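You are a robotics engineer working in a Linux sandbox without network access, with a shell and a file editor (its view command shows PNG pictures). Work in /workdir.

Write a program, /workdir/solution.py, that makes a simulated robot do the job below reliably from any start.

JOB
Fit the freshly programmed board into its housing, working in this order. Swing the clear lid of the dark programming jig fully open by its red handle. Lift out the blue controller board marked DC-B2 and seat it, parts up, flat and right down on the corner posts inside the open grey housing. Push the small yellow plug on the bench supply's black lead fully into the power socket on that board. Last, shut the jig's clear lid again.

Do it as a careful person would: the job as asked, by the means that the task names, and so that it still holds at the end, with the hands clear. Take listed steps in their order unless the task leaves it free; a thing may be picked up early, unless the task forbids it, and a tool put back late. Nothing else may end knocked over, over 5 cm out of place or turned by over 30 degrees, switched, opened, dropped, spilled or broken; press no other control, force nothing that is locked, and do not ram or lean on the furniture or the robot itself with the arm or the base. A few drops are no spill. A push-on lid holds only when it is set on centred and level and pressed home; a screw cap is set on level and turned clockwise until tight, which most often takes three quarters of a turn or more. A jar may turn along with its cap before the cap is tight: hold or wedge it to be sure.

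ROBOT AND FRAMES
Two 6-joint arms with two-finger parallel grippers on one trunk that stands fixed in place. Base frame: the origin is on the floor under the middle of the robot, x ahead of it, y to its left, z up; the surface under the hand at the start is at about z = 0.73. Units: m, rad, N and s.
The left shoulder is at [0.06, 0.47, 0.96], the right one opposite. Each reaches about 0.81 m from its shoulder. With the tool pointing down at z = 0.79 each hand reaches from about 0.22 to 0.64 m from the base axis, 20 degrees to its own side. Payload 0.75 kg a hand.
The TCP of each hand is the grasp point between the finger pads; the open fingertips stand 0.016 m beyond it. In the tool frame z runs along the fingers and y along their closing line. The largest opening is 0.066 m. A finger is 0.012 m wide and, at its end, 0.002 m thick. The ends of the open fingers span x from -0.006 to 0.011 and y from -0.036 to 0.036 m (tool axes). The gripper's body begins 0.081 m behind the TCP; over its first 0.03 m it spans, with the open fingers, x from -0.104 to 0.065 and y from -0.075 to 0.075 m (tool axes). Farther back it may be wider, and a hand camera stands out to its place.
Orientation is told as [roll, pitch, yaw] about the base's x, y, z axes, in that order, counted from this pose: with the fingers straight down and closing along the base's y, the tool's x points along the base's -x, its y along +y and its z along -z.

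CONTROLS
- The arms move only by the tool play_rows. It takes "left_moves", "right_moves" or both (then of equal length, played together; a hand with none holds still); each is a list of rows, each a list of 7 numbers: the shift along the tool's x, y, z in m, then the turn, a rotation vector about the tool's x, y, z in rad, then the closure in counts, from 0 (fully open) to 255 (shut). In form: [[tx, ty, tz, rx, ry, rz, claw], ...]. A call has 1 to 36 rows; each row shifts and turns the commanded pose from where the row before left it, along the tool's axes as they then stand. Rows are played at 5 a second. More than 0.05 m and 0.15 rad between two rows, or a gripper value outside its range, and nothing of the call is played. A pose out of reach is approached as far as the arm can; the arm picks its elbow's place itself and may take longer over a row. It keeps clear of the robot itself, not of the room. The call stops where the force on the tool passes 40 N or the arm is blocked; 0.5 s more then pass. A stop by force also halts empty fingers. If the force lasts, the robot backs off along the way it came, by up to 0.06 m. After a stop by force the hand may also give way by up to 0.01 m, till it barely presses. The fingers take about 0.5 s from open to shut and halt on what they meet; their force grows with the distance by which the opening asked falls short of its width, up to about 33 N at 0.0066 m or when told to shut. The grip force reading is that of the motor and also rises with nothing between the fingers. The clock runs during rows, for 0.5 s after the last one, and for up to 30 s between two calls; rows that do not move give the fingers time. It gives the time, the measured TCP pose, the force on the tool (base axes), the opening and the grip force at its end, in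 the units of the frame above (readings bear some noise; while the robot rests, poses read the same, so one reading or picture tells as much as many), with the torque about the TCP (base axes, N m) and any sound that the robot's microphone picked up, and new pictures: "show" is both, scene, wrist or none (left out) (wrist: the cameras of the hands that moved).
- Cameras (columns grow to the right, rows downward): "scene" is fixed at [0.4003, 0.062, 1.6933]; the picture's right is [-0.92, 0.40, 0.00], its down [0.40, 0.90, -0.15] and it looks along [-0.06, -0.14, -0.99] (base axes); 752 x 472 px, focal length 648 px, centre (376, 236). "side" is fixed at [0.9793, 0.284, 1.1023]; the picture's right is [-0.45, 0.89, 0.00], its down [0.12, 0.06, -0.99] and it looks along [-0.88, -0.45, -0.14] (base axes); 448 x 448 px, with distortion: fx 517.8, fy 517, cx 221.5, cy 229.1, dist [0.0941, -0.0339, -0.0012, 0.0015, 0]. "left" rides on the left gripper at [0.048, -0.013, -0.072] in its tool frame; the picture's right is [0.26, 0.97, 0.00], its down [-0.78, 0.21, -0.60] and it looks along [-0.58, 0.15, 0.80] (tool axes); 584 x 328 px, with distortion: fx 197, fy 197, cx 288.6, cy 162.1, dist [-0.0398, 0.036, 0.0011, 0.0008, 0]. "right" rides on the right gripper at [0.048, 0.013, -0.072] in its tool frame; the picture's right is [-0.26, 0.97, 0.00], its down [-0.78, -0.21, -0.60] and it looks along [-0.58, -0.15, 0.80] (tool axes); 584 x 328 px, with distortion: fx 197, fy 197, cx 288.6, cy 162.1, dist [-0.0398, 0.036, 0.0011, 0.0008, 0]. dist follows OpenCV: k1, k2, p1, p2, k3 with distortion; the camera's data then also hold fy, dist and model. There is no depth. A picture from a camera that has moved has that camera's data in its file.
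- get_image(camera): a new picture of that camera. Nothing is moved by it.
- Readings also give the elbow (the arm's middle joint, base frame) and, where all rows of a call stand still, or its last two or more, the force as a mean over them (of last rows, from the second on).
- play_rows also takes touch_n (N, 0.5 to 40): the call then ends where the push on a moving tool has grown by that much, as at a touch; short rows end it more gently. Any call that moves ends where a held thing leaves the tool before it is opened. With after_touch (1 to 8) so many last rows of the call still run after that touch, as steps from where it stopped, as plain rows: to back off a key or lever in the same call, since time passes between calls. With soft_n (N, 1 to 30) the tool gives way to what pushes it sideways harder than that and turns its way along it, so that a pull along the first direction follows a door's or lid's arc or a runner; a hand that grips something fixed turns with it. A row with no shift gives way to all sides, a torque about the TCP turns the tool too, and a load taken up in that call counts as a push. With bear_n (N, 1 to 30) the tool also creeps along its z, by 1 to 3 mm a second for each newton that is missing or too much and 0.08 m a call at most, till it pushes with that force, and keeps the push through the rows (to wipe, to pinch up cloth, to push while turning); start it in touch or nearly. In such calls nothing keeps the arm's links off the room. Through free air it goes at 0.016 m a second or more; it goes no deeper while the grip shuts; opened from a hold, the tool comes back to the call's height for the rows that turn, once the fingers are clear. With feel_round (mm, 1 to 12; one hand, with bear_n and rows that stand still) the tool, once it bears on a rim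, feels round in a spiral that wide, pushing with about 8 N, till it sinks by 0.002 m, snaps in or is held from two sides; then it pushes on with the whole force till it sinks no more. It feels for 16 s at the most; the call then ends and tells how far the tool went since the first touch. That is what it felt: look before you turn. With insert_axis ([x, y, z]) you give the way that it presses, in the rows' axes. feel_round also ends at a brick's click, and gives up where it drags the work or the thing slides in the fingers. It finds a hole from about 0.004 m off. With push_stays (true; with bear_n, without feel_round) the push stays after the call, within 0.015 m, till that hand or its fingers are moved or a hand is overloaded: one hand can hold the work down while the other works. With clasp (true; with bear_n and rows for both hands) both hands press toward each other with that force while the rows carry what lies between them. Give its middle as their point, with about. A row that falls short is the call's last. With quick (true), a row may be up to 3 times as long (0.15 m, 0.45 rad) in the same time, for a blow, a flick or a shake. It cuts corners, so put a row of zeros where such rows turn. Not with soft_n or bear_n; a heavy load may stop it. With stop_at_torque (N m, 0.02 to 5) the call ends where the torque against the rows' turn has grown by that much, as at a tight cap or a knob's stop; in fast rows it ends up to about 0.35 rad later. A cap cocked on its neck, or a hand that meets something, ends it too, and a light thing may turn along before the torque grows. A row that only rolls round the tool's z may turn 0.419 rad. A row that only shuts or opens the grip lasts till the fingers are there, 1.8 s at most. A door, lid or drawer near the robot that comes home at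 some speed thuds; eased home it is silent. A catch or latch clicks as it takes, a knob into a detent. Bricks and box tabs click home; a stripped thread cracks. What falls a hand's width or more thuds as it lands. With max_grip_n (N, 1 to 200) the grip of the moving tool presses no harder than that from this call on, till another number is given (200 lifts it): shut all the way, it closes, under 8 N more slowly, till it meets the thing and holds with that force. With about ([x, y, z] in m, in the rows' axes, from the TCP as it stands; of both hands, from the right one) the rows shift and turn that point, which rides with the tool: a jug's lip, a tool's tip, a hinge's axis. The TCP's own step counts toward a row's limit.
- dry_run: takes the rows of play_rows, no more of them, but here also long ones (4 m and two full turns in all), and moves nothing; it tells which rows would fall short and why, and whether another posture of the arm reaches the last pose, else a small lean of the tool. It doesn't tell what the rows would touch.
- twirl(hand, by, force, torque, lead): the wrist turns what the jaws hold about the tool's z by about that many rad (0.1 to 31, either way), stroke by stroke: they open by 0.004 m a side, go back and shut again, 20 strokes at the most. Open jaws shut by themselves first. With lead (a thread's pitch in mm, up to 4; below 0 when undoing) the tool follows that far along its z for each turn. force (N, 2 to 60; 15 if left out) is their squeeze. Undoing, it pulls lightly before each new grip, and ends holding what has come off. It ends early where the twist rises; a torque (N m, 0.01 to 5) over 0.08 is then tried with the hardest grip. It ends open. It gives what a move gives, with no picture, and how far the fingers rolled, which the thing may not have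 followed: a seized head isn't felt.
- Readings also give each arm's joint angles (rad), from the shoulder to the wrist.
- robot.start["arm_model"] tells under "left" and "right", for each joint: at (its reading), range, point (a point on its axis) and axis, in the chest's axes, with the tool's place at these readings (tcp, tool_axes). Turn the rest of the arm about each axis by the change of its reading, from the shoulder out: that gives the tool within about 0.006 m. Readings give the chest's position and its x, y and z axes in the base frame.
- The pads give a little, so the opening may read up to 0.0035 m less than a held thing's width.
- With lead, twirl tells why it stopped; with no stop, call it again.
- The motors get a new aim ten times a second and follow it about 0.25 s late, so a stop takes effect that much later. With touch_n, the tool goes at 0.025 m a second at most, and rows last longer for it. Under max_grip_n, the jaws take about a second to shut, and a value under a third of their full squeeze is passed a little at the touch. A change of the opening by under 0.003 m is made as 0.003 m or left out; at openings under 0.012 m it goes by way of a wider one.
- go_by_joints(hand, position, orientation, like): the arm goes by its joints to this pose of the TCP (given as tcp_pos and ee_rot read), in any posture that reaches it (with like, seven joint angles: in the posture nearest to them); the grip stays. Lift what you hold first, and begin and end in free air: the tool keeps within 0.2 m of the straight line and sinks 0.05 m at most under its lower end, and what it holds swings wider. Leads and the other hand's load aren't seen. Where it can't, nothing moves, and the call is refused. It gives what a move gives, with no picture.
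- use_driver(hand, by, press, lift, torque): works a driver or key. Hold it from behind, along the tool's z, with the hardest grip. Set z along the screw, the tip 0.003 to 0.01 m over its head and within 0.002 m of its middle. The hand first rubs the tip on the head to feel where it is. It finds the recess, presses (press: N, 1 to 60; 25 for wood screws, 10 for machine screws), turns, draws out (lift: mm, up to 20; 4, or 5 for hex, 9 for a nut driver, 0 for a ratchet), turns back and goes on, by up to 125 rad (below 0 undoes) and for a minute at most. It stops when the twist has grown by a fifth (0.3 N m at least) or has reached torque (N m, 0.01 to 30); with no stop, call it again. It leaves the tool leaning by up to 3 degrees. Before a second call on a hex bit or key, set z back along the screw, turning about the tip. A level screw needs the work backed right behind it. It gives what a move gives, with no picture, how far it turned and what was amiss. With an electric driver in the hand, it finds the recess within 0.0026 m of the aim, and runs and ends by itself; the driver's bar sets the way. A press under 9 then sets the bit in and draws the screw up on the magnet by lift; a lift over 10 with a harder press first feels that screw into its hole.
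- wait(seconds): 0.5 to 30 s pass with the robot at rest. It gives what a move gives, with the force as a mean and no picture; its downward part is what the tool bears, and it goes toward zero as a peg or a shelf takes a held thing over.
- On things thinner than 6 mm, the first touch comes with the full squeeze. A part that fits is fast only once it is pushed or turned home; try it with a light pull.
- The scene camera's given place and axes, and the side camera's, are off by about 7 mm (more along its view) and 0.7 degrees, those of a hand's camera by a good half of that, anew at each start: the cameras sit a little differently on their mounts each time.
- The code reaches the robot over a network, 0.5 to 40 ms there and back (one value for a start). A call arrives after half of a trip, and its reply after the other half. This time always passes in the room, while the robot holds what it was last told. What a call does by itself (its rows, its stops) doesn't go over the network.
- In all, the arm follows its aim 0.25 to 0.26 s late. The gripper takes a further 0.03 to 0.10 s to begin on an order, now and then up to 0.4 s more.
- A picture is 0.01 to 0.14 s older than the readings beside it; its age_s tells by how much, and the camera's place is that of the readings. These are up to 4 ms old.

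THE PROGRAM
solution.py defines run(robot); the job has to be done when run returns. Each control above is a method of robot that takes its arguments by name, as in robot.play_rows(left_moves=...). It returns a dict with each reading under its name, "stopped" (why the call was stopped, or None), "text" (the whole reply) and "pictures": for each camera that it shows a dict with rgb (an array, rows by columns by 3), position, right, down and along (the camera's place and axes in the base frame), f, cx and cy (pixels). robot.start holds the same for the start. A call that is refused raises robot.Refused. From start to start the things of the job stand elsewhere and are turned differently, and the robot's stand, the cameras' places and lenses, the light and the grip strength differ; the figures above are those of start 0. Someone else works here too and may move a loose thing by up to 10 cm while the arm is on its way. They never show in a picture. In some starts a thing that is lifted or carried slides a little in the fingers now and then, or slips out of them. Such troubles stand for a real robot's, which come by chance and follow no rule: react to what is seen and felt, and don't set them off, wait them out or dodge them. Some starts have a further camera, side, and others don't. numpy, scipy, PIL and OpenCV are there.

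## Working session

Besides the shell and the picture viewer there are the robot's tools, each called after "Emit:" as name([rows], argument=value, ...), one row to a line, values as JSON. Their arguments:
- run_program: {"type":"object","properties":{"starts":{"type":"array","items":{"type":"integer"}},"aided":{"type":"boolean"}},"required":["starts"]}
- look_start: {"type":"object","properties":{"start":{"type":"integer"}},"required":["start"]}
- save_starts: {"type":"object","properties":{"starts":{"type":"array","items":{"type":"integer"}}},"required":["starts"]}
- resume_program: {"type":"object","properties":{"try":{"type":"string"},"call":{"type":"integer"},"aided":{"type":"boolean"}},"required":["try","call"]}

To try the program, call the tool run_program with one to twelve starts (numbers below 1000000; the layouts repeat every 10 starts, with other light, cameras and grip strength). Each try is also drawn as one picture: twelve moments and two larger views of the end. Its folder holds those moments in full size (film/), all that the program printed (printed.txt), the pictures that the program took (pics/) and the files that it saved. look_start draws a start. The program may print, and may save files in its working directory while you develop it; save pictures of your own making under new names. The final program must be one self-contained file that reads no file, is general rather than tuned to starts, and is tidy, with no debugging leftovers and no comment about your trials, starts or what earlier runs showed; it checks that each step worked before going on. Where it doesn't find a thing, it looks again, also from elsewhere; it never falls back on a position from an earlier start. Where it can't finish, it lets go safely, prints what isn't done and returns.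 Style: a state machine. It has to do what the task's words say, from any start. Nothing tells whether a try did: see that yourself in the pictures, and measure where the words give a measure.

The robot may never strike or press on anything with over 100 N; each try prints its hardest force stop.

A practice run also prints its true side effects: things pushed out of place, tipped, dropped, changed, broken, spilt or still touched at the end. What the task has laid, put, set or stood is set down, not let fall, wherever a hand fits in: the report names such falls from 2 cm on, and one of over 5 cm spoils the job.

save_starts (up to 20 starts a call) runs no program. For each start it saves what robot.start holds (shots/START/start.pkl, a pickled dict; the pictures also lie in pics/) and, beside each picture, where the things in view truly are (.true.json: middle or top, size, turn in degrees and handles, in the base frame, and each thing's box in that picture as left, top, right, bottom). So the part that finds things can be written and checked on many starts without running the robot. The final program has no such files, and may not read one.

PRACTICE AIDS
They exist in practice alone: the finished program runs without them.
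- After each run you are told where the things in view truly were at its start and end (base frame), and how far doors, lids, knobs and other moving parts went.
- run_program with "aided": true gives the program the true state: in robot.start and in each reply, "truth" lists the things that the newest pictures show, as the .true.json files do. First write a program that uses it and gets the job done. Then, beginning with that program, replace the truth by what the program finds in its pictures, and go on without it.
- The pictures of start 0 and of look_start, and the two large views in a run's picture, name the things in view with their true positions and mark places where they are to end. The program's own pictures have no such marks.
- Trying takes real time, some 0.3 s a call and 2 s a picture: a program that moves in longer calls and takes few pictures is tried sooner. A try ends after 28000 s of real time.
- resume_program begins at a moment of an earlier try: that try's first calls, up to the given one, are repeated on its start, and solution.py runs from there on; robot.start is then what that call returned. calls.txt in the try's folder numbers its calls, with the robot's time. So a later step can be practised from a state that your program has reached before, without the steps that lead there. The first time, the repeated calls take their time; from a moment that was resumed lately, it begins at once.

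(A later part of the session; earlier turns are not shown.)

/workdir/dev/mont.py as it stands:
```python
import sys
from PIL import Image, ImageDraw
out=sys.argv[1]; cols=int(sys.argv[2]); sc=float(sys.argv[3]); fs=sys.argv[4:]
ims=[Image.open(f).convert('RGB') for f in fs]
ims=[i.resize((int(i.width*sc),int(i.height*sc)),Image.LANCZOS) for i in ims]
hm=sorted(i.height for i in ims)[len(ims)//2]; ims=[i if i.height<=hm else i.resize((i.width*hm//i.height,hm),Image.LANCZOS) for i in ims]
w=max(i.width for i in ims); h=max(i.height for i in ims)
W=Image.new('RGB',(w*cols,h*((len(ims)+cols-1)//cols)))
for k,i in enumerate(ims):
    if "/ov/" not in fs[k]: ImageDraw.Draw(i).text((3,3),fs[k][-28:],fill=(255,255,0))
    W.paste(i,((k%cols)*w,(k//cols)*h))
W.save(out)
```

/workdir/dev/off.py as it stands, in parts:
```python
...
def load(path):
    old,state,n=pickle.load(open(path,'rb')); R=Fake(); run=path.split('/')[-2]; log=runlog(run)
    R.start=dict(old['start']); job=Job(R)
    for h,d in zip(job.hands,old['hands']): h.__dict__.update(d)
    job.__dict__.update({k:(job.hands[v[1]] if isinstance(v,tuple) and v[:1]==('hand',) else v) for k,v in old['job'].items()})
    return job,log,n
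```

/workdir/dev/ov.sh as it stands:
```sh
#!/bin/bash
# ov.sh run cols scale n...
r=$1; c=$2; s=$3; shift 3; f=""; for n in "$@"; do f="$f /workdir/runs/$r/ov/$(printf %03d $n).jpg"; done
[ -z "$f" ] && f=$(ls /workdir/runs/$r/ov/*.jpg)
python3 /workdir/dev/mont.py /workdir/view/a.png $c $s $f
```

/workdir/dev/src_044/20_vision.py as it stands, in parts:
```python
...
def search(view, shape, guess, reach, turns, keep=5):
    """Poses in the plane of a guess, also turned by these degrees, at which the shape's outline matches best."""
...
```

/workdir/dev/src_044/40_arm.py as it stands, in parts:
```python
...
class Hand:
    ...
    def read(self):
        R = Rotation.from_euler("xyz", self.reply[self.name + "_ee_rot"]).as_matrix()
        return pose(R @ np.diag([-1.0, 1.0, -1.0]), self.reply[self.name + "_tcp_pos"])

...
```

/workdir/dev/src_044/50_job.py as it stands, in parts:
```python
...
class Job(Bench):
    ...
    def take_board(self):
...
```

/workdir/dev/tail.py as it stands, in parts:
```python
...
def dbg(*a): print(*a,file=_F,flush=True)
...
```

```bash
cd /workdir && python3 - <<'P'
import pickle, numpy as np
np.set_printoptions(precision=3,suppress=True,linewidth=200)
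L=pickle.load(open('runs/046_start506/log.pkl','rb'))
for n,k,kw,r in L['log']:
    if 133<=n<=147 and k!='get_image':
        rows=np.array(kw.get('left_moves') or kw.get('right_moves') or [[0]*7])
        print(n,k,list(kw),len(rows),'sum',rows[:,:6].sum(0),'t',r['clock'])
        print('   pos',r['left_tcp_pos'],'rot',r['left_ee_rot'],'F',r['left_wrist_force'],'q',r['left_joint angles'],'elbow',r['left_elbow'])
        print('   ',r['text'][:230].replace('\n',' | '))
print(L['start']['arm_model']['left']['range'])
P
ls runs/046_start506/film; sed -n 128,146p runs/046_start506/calls.txt | tr '\n' ';'
```

```text
133 play_rows ['left_moves'] 5 sum [ 0.  0. -0. -0.  0. -0.] t 261.9
   pos [0.4663, -0.0978, 0.7582] rot [0.087, -0.681, -0.942] F [10.1, -16.1, -3.7] q [0.981, 1.141, 0.0, 0.831, -0.234, 0.503, 0.236] elbow [0.2249, 0.223, 1.0311]
    clock: 261.9 | left_tcp_pos: [0.4663, -0.0978, 0.7582] | left_ee_rot: [0.087, -0.681, -0.942] | left_wrist_force: [10.1, -16.1, -3.7] | left_mean force: [9.78, -16.81, -3.51] | left_torque: [0.35, 0.18, 0.15] | left_width: 0.0251 | left_grip_fo
134 play_rows ['left_moves'] 9 sum [-0.021  0.001 -0.078  0.004 -0.024  0.   ] t 264.2
   pos [0.442, -0.0707, 0.8175] rot [0.089, -0.683, -0.939] F [13.9, -21.2, -7.1] q [0.993, 0.878, 0.0, 1.157, -0.286, 0.445, 0.3] elbow [0.207, 0.2449, 1.1062]
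    clock: 264.2 | left_tcp_pos: [0.442, -0.0707, 0.8175] | left_ee_rot: [0.089, -0.683, -0.939] | left_wrist_force: [13.9, -21.2, -7.1] | left_mean force: [14.43, -21.39, -7.1] | left_torque: [0.32, 0.22, 0.11] | left_width: 0.0251 | left_grip_for
135 play_rows ['left_moves'] 12 sum [-0.024 -0.026 -0.054 -0.004  0.276  0.   ] t 267.2
   pos [0.4251, -0.0989, 0.8778] rot [0.075, -0.42, -0.906] F [6.6, -11.2, -5.6] q [1.038, 1.162, 0.0, 0.291, -0.133, 1.283, 0.159] elbow [0.2121, 0.212, 1.024]
    clock: 267.2 | left_tcp_pos: [0.4251, -0.0989, 0.8778] | left_ee_rot: [0.075, -0.42, -0.906] | left_wrist_force: [6.6, -11.2, -5.6] | left_mean force: [7.87, -13.16, -4.67] | left_torque: [-0.19, -0.19, 0.03] | left_width: 0.0251 | left_grip_fo
136 play_rows ['left_moves'] 5 sum [-0.  0.  0. -0. -0.  0.] t 268.9
   pos [0.4247, -0.099, 0.8851] rot [0.075, -0.424, -0.908] F [0.3, 1.6, -2.4] q [1.038, 1.159, 0.0, 0.272, -0.133, 1.3, 0.155] elbow [0.2122, 0.2132, 1.0248]
    clock: 268.9 | left_tcp_pos: [0.4247, -0.099, 0.8851] | left_ee_rot: [0.075, -0.424, -0.908] | left_wrist_force: [0.3, 1.6, -2.4] | left_mean force: [1.6, -1.85, -3.69] | left_torque: [-0.3, -0.13, -0.05] | left_width: 0.0657 | left_grip_force:
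138 play_rows ['left_moves'] 8 sum [-0.018 -0.014 -0.023 -0.054 -0.101 -0.449] t 271.2
   pos [0.4226, -0.1113, 0.9327] rot [-0.108, -0.558, -0.401] F [8.4, -14.2, 8.6] q [1.086, 1.194, 0.0, 0.087, -0.258, 1.354, 0.642] elbow [0.1999, 0.2041, 1.0151]
    clock: 271.2 | left_tcp_pos: [0.4226, -0.1113, 0.9327] | left_ee_rot: [-0.108, -0.558, -0.401] | left_wrist_force: [8.4, -14.2, 8.6] | left_mean force: [8.48, -13.64, 7.47] | left_torque: [-0.33, -0.07, -0.15] | left_width: 0.0657 | left_grip_f
140 play_rows ['left_moves'] 26 sum [ 0.295  0.396  0.048 -0.222  1.971  0.885] t 273.0
   pos [0.4119, -0.0853, 0.9504] rot [-0.023, -0.466, -0.448] F [13.3, -23.2, 10.5] q [1.082, 1.15, 0.0, 0.08, -0.251, 1.518, 0.59] elbow [0.1998, 0.207, 1.028]
    clock: 273.0 | left_tcp_pos: [0.4119, -0.0853, 0.9504] | left_ee_rot: [-0.023, -0.466, -0.448] | left_wrist_force: [13.3, -23.2, 10.5] | left_torque: [0.34, 0.17, 0.06] | left_width: 0.0657 | left_grip_force: 0.2 | left_joint angles: [1.082, 1.
141 play_rows ['left_moves'] 25 sum [ 0.287  0.373  0.08  -0.156  1.888  0.839] t 274.4
   pos [0.3961, -0.0531, 0.9097] rot [0.124, -0.267, -0.506] F [-10.2, 19.4, 4.7] q [1.079, 1.131, 0.0, 0.216, -0.248, 1.635, 0.552] elbow [0.2001, 0.2081, 1.034]
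    clock: 274.4 | left_tcp_pos: [0.3961, -0.0531, 0.9097] | left_ee_rot: [0.124, -0.267, -0.506] | left_wrist_force: [-10.2, 19.4, 4.7] | left_torque: [0.32, 0.17, 0.04] | left_width: 0.0657 | left_grip_force: 0.0 | left_joint angles: [1.079, 1.13
142 play_rows ['left_moves'] 19 sum [ 0.25   0.346 -0.166  0.036  0.231  0.047] t 275.0
   pos [0.3933, -0.0471, 0.8868] rot [0.159, -0.218, -0.522] F [-3.3, 5.1, -3.0] q [1.079, 1.166, 0.0, 0.216, -0.25, 1.656, 0.539] elbow [0.201, 0.2061, 1.0231]
    clock: 275.0 | left_tcp_pos: [0.3933, -0.0471, 0.8868] | left_ee_rot: [0.159, -0.218, -0.522] | left_wrist_force: [-3.3, 5.1, -3.0] | left_torque: [0.21, 0.15, 0.03] | left_width: 0.0657 | left_grip_force: 0.1 | left_joint angles: [1.079, 1.166
144 play_rows ['left_moves'] 19 sum [ 0.251  0.345 -0.177  0.068  0.184  0.027] t 279.4
   pos [0.3082, 0.3715, 1.0728] rot [0.052, -0.07, -0.518] F [7.3, -5.2, 0.9] q [0.412, -0.354, 0.0, 1.892, -0.045, 1.529, -0.105] elbow [0.016, 0.489, 1.2619]
    clock: 279.4 | left_tcp_pos: [0.3082, 0.3715, 1.0728] | left_ee_rot: [0.052, -0.07, -0.518] | left_wrist_force: [7.3, -5.2, 0.9] | left_mean force: [10.21, -5.73, 3.54] | left_torque: [-0.05, -0.43, 0.01] | left_width: 0.0657 | left_grip_force:
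145 play_rows ['right_moves'] 15 sum [-0.155  0.171  0.263  0.022 -0.27   0.023] t 283.0
   pos [0.3078, 0.3718, 1.0728] rot [0.052, -0.07, -0.517] F [7.2, -3.9, 0.0] q [0.41, -0.354, 0.0, 1.892, -0.045, 1.529, -0.105] elbow [0.016, 0.489, 1.2619]
    clock: 283.0 | left_tcp_pos: [0.3078, 0.3718, 1.0728] | left_ee_rot: [0.052, -0.07, -0.517] | left_wrist_force: [7.2, -3.9, 0.0] | left_mean force: [7.08, -4.38, 0.41] | left_torque: [-0.03, -0.34, 0.02] | left_width: 0.0657 | left_grip_force: 
147 play_rows ['right_moves'] 20 sum [ 0.007 -0.188 -0.047 -0.182 -0.281 -0.508] t 287.6
   pos [0.3072, 0.3721, 1.0729] rot [0.052, -0.07, -0.517] F [6.1, -3.9, 0.5] q [0.41, -0.356, 0.0, 1.894, -0.045, 1.531, -0.105] elbow [0.015, 0.489, 1.262]
    clock: 287.6 | left_tcp_pos: [0.3072, 0.3721, 1.0729] | left_ee_rot: [0.052, -0.07, -0.517] | left_wrist_force: [6.1, -3.9, 0.5] | left_mean force: [5.76, -3.32, 0.14] | left_torque: [-0.02, -0.27, 0.02] | left_width: 0.0657 | left_grip_force: 
[[-3.05433, 3.05433], [-1.81514, 1.22173], [0.0, 0.0], [0.03491, 3.10669], [-3.05433, 3.05433], [-1.8326, 2.19911], [-3.05433, 3.05433]]
00_0s.png
01_17s.png
02_49s.png
03_72s.png
04_94s.png
05_116s.png
06_148s.png
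07_185s.png
08_233s.png
09_293s.png
10_375s.png
11_409s.png
128 254.2 s get_image;129 257.1 s play_rows;130 257.1 s get_image;131 259.2 s play_rows;132 260.1 s play_rows;133 261.9 s play_rows;134 264.2 s play_rows;135 267.2 s play_rows;136 268.9 s play_rows;137 268.9 s get_image;138 271.2 s play_rows;139 271.2 s get_image;140 273.0 s play_rows;141 274.4 s play_rows;142 275.0 s play_rows;143 275.0 s get_image;144 279.4 s play_rows;145 283.0 s play_rows;146 283.0 s get_image;
```

View /workdir/runs/046_start506/film.png

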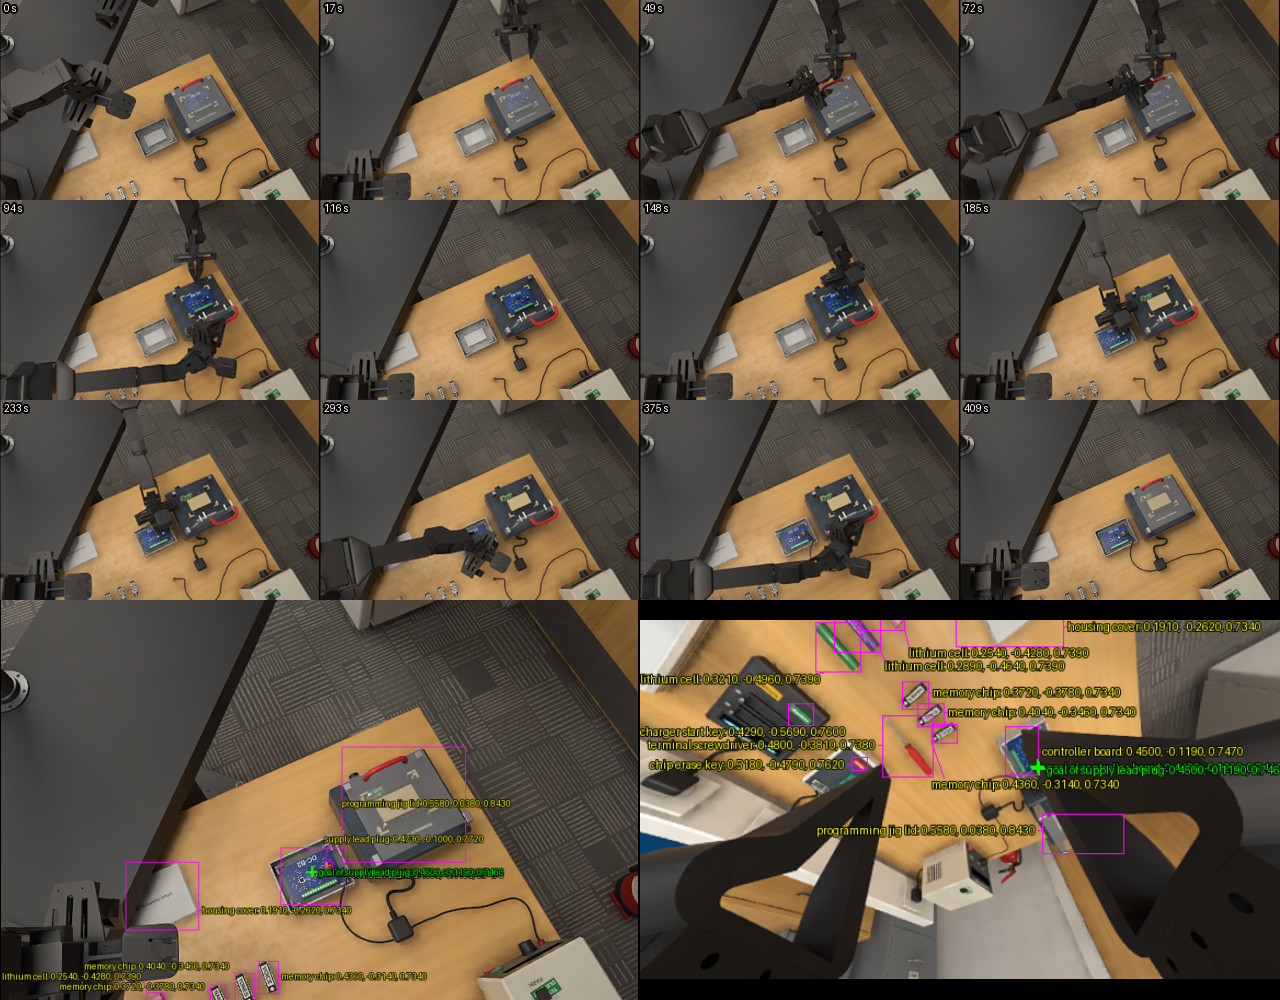

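```bash
cd /workdir && cat > dev/scan.py <<'P'
import sys,glob,re,pickle,numpy as np
from collections import defaultdict
for pre in sys.argv[1:]:
  for d in sorted(glob.glob(f'/workdir/runs/{pre}_*')):
    try: L=pickle.load(open(d+'/log.pkl','rb'))['log']; txt=open(d+'/dbg.txt').read().split('\n')
    except Exception as e: continue
    st=[(int(l.split()[2]),l.split()[1]) for l in txt if l.startswith('== ')]
    name=lambda n:[s for k,s in st if k<n][-1]
    out=[]
    for n,k,kw,r in L:
        if k=='get_image': continue
        h='left' if 'left_moves' in kw or kw.get('hand')=='left' else 'right'
        q=r[h+'_joint angles']
        if r.get('stopped') and 'force' in r['stopped']: out.append(f'{name(n)}@{n}{h[0]} STOP e{q[3]:.2f}')
        elif q[3]<0.5 or q[1]>1.2: out.append(f'{name(n)}@{n}{h[0]} s{q[1]:.2f} e{q[3]:.2f}')
        elif k=='go_by_joints': out.append(f'{name(n)}@{n}{h[0]} gbj')
    for l in txt:
        m=re.match(r'(\d+) (.) at \[.*?\] miss \[(.*?)\] ([\d.]+) +w',l)
        if m and np.linalg.norm([float(x) for x in m[3].split()])>22: out.append(f'{name(int(m[1]))}@{m[1]}{m[2]} miss{np.linalg.norm([float(x) for x in m[3].split()]):.0f}')
    if out: print(d.split('/')[-1],'; '.join(out)[:400])
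P
python3 dev/scan.py 033 034 035 037 038 040 041 046; echo; for d in runs/03[3-8]_* runs/04[016]_*; do [ -f $d/dbg.txt ] && awk '/^== study_plug/{f=1;c=0;next} f&&/agree/{print "ok"; f=0} f&&/ at /{c++; if(c>3){print "FAIL " FILENAME; f=0}}' $d/dbg.txt; done | sort | uniq -c
```

```text
033_start80 stand_plug@136r STOP e1.29; stand_plug@144r miss40; stand_plug@146r miss27
034_start103 check_board@88l s1.11 e0.50; check_board@89l s1.11 e0.50; check_board@91l s1.18 e0.37
034_start104 check_board@88l s1.14 e0.43
034_start105 push_plug@186r STOP e1.48; push_plug@207r STOP e1.53; push_plug@229r STOP e1.41; push_plug@275r STOP e1.54
034_start107 shut_lid@164r STOP e0.94
035_start113 check_board@89l s1.11 e0.48; check_board@91l s1.19 e0.22; check_board@91l miss46
035_start116 check_board@88l s1.15 e0.23; check_board@89l s1.14 e0.22; check_board@91l s1.17 e0.22; check_board@92l s1.19 e0.28; check_plug@132r s0.95 e0.41; check_plug@133r s0.96 e0.41; check_plug@134r s0.96 e0.40; check_plug@172r s0.95 e0.42; check_plug@173r s0.95 e0.43; check_plug@174r s0.95 e0.44; check_board@88l miss79; check_board@92l miss38; check_plug@133r miss129; check_plug@173r miss128
038_start310 check_board@89l s1.18 e0.36
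038_start313 check_board@80l s1.17 e0.38; check_board@81l s1.17 e0.38; check_board@83l s1.19 e0.25; check_board@83l miss38
038_start316 check_board@82l s1.15 e0.26; check_board@83l s1.15 e0.27; check_board@85l s1.16 e0.42; check_board@82l miss68
038_start318 check_board@85l s1.13 e0.47
040_start400 check_board@95l s1.18 e0.37
040_start404 check_board@94l s1.15 e0.42
041_start413 take_board@47r s1.11 e0.23; take_board@50r s1.11 e0.23; take_board@51r s1.18 e0.20; take_board@52r s1.18 e0.20; take_board@53r s1.11 e0.28; take_board@54r s1.11 e0.25; take_board@56r s1.15 e0.30; take_board@57r s1.10 e0.34; take_board@58r s1.12 e0.23; take_board@59r s1.14 e0.31; take_board@61r s1.11 e0.33; take_board@62r s1.16 e0.21; take_board@63r s1.10 e0.31; take_board@64r s1.13 e0.32; take_boa
041_start416 take_board@48r s1.10 e0.27; take_board@51r s1.10 e0.29; take_board@52r s1.09 e0.33; take_board@53r s1.02 e0.26; take_board@149l s1.16 e0.43; take_board@151l s1.15 e0.43; take_board@152l s1.16 e0.41; take_board@153l s1.06 e0.38; take_board@159l s1.11 e0.48; take_board@161l s1.12 e0.47; take_board@162l s1.12 e0.47; take_board@163l s1.01 e0.48
041_start419 open_lid@32r STOP e1.22; take_board@52l s1.10 e0.27; take_board@55l s1.13 e0.22
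046_start503 check_board@109l s1.12 e0.48; check_board@110l s1.12 e0.49; check_board@112l s1.12 e0.26; check_board@112l miss80
046_start504 check_board@135l s1.14 e0.47
046_start506 check_board@135l s1.16 e0.29; check_board@136l s1.16 e0.27; check_board@138l s1.19 e0.09; find_plug@140l STOP e0.08; find_plug@141l STOP e0.22; find_plug@142l STOP e0.22; check_board@135l miss50; check_board@138l miss102; find_plug@140l miss476; find_plug@141l miss455; find_plug@142l miss457

     32 ok
```

```bash
cd /workdir && dev/ov.sh 046_start504 2 0.85 47 62 66 68 71 76 81 115
```

```text
(no output)
```

View /workdir/view/a.png

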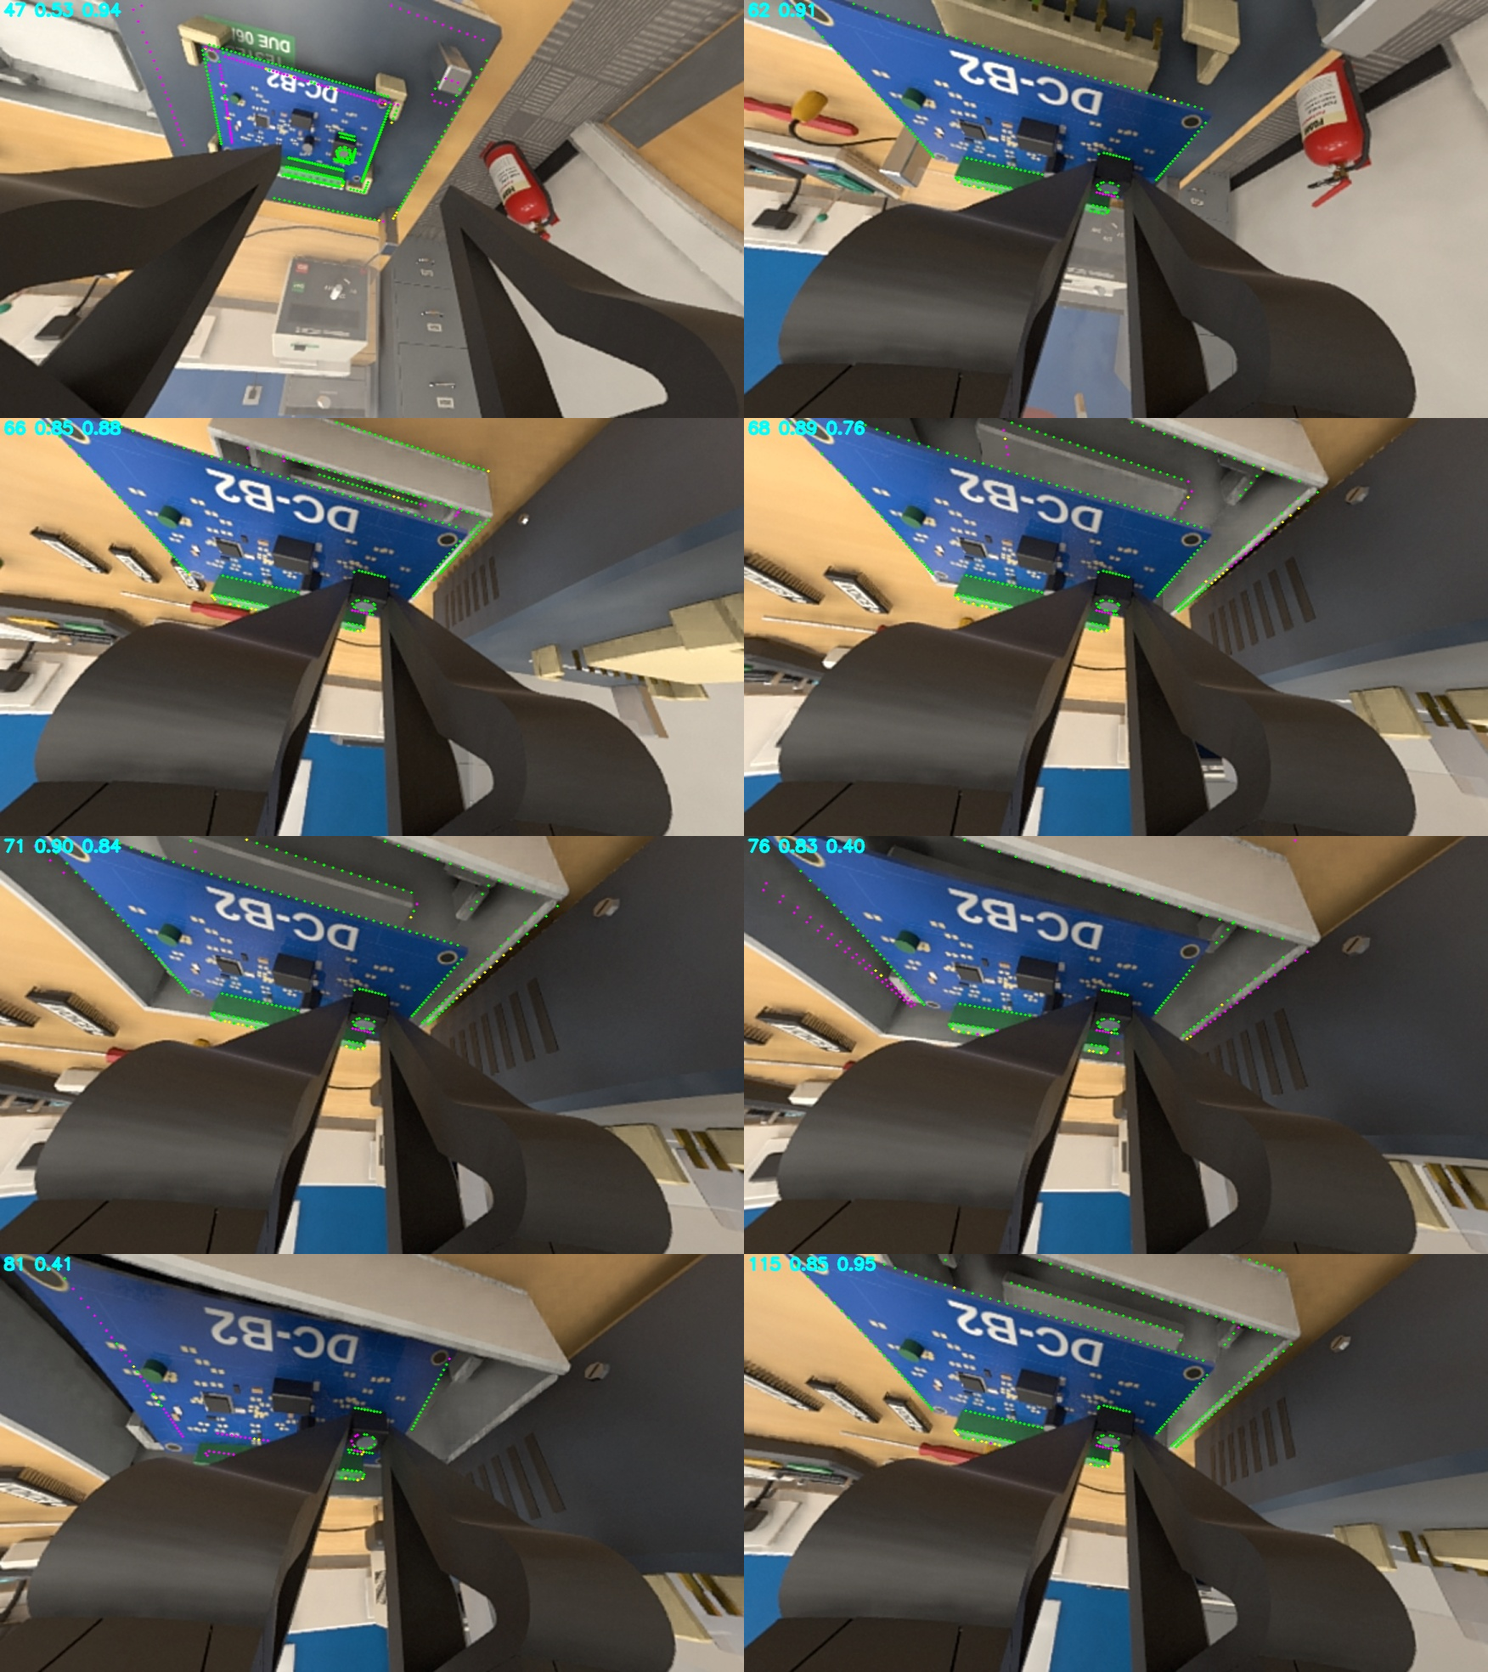

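```bash
cd /workdir && cat > dev/seatscan.py <<'P'
import sys,glob,re,numpy as np
num=lambda s:np.array([float(x) for x in s.split()])
for pre in sys.argv[1:]:
  for d in sorted(glob.glob(f'/workdir/runs/{pre}_*')):
    try: txt=open(d+'/dbg.txt').read()
    except Exception: continue
    m=re.search(r'== take_board.*?== seat_board (\d+)(.*?)\n== (\w+)',txt,re.S)
    if not m: continue
    take=m[0][:m[0].index('== seat_board')]
    tw=lambda s:[num(x) for x in re.findall(r'twist \[(.*?)\]',s)]
    j=tw(take); h=tw(m[2])
    tilts=re.findall(r'brd \S+ y\S+ t(\d+)',m[2])
    sc=dict(re.findall(r'(\d+):([\d./]+)',' '.join(l for l in txt.split('\n') if l.startswith('scores'))))
    n0=int(m[1]); nx=int(re.search(r'\n== \w+ (\d+)',txt[m.end(2):])[1]); nt=int(re.search(r'== take_board (\d+)',txt)[1])
    s=[v.split('/')[-1] for k,v in sc.items() if n0<int(k)<=nx and '/' in v]; js=[v for k,v in sc.items() if nt<int(k)<n0][:1]
    print(d.split('/')[-1][:3],d.split('start')[-1],'jig',js[0] if js else '',j[0].round() if j else '--','d',[(x-h[-1]).round().astype(int).tolist() for x in (j[:1]+h[:1])] if h else '','t',','.join(tilts),' '.join(s),m[3][:7])
P
python3 dev/seatscan.py 030 031 032 033 034 035 037 038 040 046 | sed 's/\. /  /g; s/\.\]/]/; s/  */ /g'; grep -n "^def find" -A32 src/20_vision.py
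```

```text
030 80 jig 0.88 [ 3 -2 -1] d [[2, 0, 1], [0, 0, 0]] t 0,2,0,1,0,0 0.93 0.92 0.92 0.79 0.80 check_b
030 83 jig 0.89 [-1 -1 -2] d [[0, 0, 0], [-1, 0, -1]] t 0,1,1,0,0,0 0.95 0.94 0.93 0.90 0.83 check_b
030 85 jig 0.87 [ 2 -2 1] d [[1, 0, 0], [0, 0, 0]] t 0,1,0,1,1,1 0.94 0.90 0.91 0.91 0.93 check_b
034 101 jig 0.87 [ 2 -2 -1] d [[0, 0, 1], [0, 0, 0]] t 1,1,0,1,0,1 0.92 0.89 0.88 0.88 0.91 check_b
034 102 jig 0.87 [ 3 -1 2] d [[2, 0, 1], [0, 0, 0]] t 0,1,1,1,1,1 0.91 0.84 0.83 0.77 0.76 check_b
034 103 jig 0.89 [-1 -0 -1] d [[-1, 0, 0], [0, 0, 0]] t 0,1,1,1,1,1 0.86 0.88 0.90 0.75 0.73 check_b
034 104 jig 0.88 [2 0 1] d [[1, 0, 0], [0, 0, 0]] t 0,0,1,1,0,0 0.92 0.94 0.91 0.77 0.79 check_b
034 105 jig 0.88 [ 2 -2 -0] d [[0, 0, 0], [0, 0, 0]] t 1,1,1,1,1,1 0.94 0.89 0.86 0.87 0.88 check_b
034 107 jig 0.88 [ 2 -3 -2] d [[1, -1, 0], [1, -1, 0]] t 0,2,2,1,3,1 0.87 0.87 0.91 0.94 0.90 check_b
034 108 jig 0.90 [-2 0 -1] d [[-1, 0, -1], [-1, 1, 0]] t 1,1,1,0,1,1 0.90 0.86 0.90 0.92 0.91 check_b
034 109 jig 0.89 [-1 -0 -1] d [[-1, 0, -1], [0, 0, -1]] t 0,2,0,1,1,0 0.94 0.96 0.94 0.87 0.84 check_b
035 113 jig 0.88 [-1 -0 -1] d [[-2, 0, -1], [-1, 0, 0]] t 0,2,1,1,2,1 0.87 0.89 0.91 0.74 0.67 check_b
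035 115 jig 0.86 [ 2 -2 1] d [[1, 0, 1], [0, 0, 0]] t 0,2,1,1,0,0 0.90 0.83 0.93 0.93 0.93 check_b
035 116 jig 0.87 [-5 1 5] d [[0, -2, 0], [0, 0, 0]] t 0,3,1,1,1,1 0.95 0.96 0.95 0.82 0.63 check_b
035 125 jig 0.89 [ 2 -1 -0] d [[1, 0, -1], [0, 0, -1]] t 0,6,1,1,1,1 0.91 0.96 0.96 0.81 0.81 check_b
038 310 jig 0.87 [ 4 -2 -2] d [[1, 0, 1], [0, 0, 0]] t 0,2,1,0,0,0 0.91 0.94 0.95 0.90 0.80 check_b
038 311 jig 0.87 [ 2 -1 1] d [[1, 0, 1], [0, 0, 0]] t 0,1,0,1,0,0 0.85 0.91 0.95 0.94 0.93 check_b
038 313 jig 0.89 [-1 -1 -0] d [[0, 0, 0], [0, 0, -1]] t 0,1,0,1,0,0 0.89 0.95 0.93 0.78 0.77 check_b
038 315 jig 0.88 [ 2 -2 0] d [[0, 0, 1], [-1, 0, 0]] t 0,1,1,0,0,0 0.90 0.94 0.88 0.86 0.83 check_b
038 316 jig 0.84 [-5 1 5] d [[0, -2, 1], [0, 0, 1]] t 0,6,1,1,2,1 0.89 0.84 0.94 0.59 0.53 check_b
038 317 jig 0.87 [ 2 -3 -2] d [[1, 0, 1], [0, 0, 0]] t 0,1,0,1,0,0 0.91 0.89 0.96 0.93 0.92 check_b
038 318 jig 0.87 [-2 0 -0] d [[-1, -1, -1], [-1, 0, -1]] t 1,2,0,1,1,0 0.90 0.94 0.88 0.85 0.79 check_b
038 319 jig 0.88 [-1 -0 -2] d [[-1, 0, -1], [0, 0, 0]] t 1,1,0,1,1,1 0.93 0.94 0.88 0.81 0.72 check_b
040 400 jig 0.86 [ 4 -2 -2] d t 1,1 0.12 refind_
040 402 jig 0.86 [ 2 -1 2] d [[1, 0, 1], [0, 0, 1]] t 0,6,1,1,1,1 0.90 0.94 0.97 0.73 0.62 check_b
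040 404 jig 0.89 [ 2 -0 2] d t 0,1 0.27 refind_
040 407 jig 0.85 [ 2 -3 -2] d t 1,1 0.10 refind_
046 501 jig 0.90/0.95 [ 2 -2 -0] d [[0, 0, 0], [0, 0, 0]] t 0,1,1,1,1,1 0.95 0.95 0.88 0.92 0.84 check_b
046 502 jig 0.89/0.94 [ 2 -1 1] d [[1, 0, 0], [0, 0, 0]] t 0,1,1,1,1,0 0.94 0.96 0.92 0.86 0.85 check_b
046 503 jig 0.89/0.95 [-1 -0 -2] d t find_bo
046 504 jig 0.53/0.94 -- d [[0, -1, 0]] t 0,4,8,7,2,5 0.88 0.76 0.84 0.40 put_boa
046 506 jig 0.86/0.91 [-5 1 5] d [[0, -2, 0], [0, 0, 0]] t 0,3,1,1,1,1 0.91 0.91 0.95 0.78 0.69 seat_bo
046 509 jig 0.89/0.94 [-1 -0 -1] d [[0, -1, 0], [-1, 0, 0]] t 0,2,1,1,1,1 0.94 0.87 0.89 0.84 0.83 check_b
232:def find(view, shape, guess, reach, turns, spread, least, others=()):
233-    """The best match of a shape near a guess or, failing that, near the other guesses; or None."""
234-    best, match = track([view], shape, guess, spread, (14, 10, 6, 4, 3, 2))
235-    bar = match + 0.1 * (match >= least)
236-    for frame in (guess, *others):
237-        if match >= 0.75:
238-            break
239-        for T in search(view, shape, frame, reach, turns):
240-            T, score = track([view], shape, T, spread, (8, 5, 4, 3, 2))
241-            if score > max(match, bar):
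242-                best, match = T, score
243-    return best if match >= least else None
244-
245-
246-def reddest(view, choices):
247-    """Which of several sets of points lies on red best, and how red it is."""
248-    red = np.clip(view.logs(1.5) @ np.float32([1, -1.3, 0.3]) - 0.25, 0, 0.7) * view.free
249-    redness = sample(red, view.pixels(choices)).mean(1)
250-    return redness.argmax(), redness.max()
251-
252-
253-def yellow_spots(view, height):
254-    """Places at a height that show a small patch of a deeper yellow than the bench's."""
255-    logs = view.logs(0.9)
256-    red, yellow = logs[..., 0] - logs[..., 1], logs[..., 1] - logs[..., 2]
257-    deep = yellow > np.percentile(yellow[view.free > 0], 90) + 0.2
258-    deep &= (red < 0.6 * yellow) & (red > 0.05 * yellow) & (view.free > 0)
259-    labels, count = ndimage.label(ndimage.binary_dilation(deep, iterations=2))
260-    spots = []
261-    for label in range(1, count + 1):
262-        pixels = np.argwhere(deep & (labels == label))[:, ::-1]
263-        place = view.meet(pixels.mean(0), height)
264-        sight = carry(inverse(view.pose), place)
```

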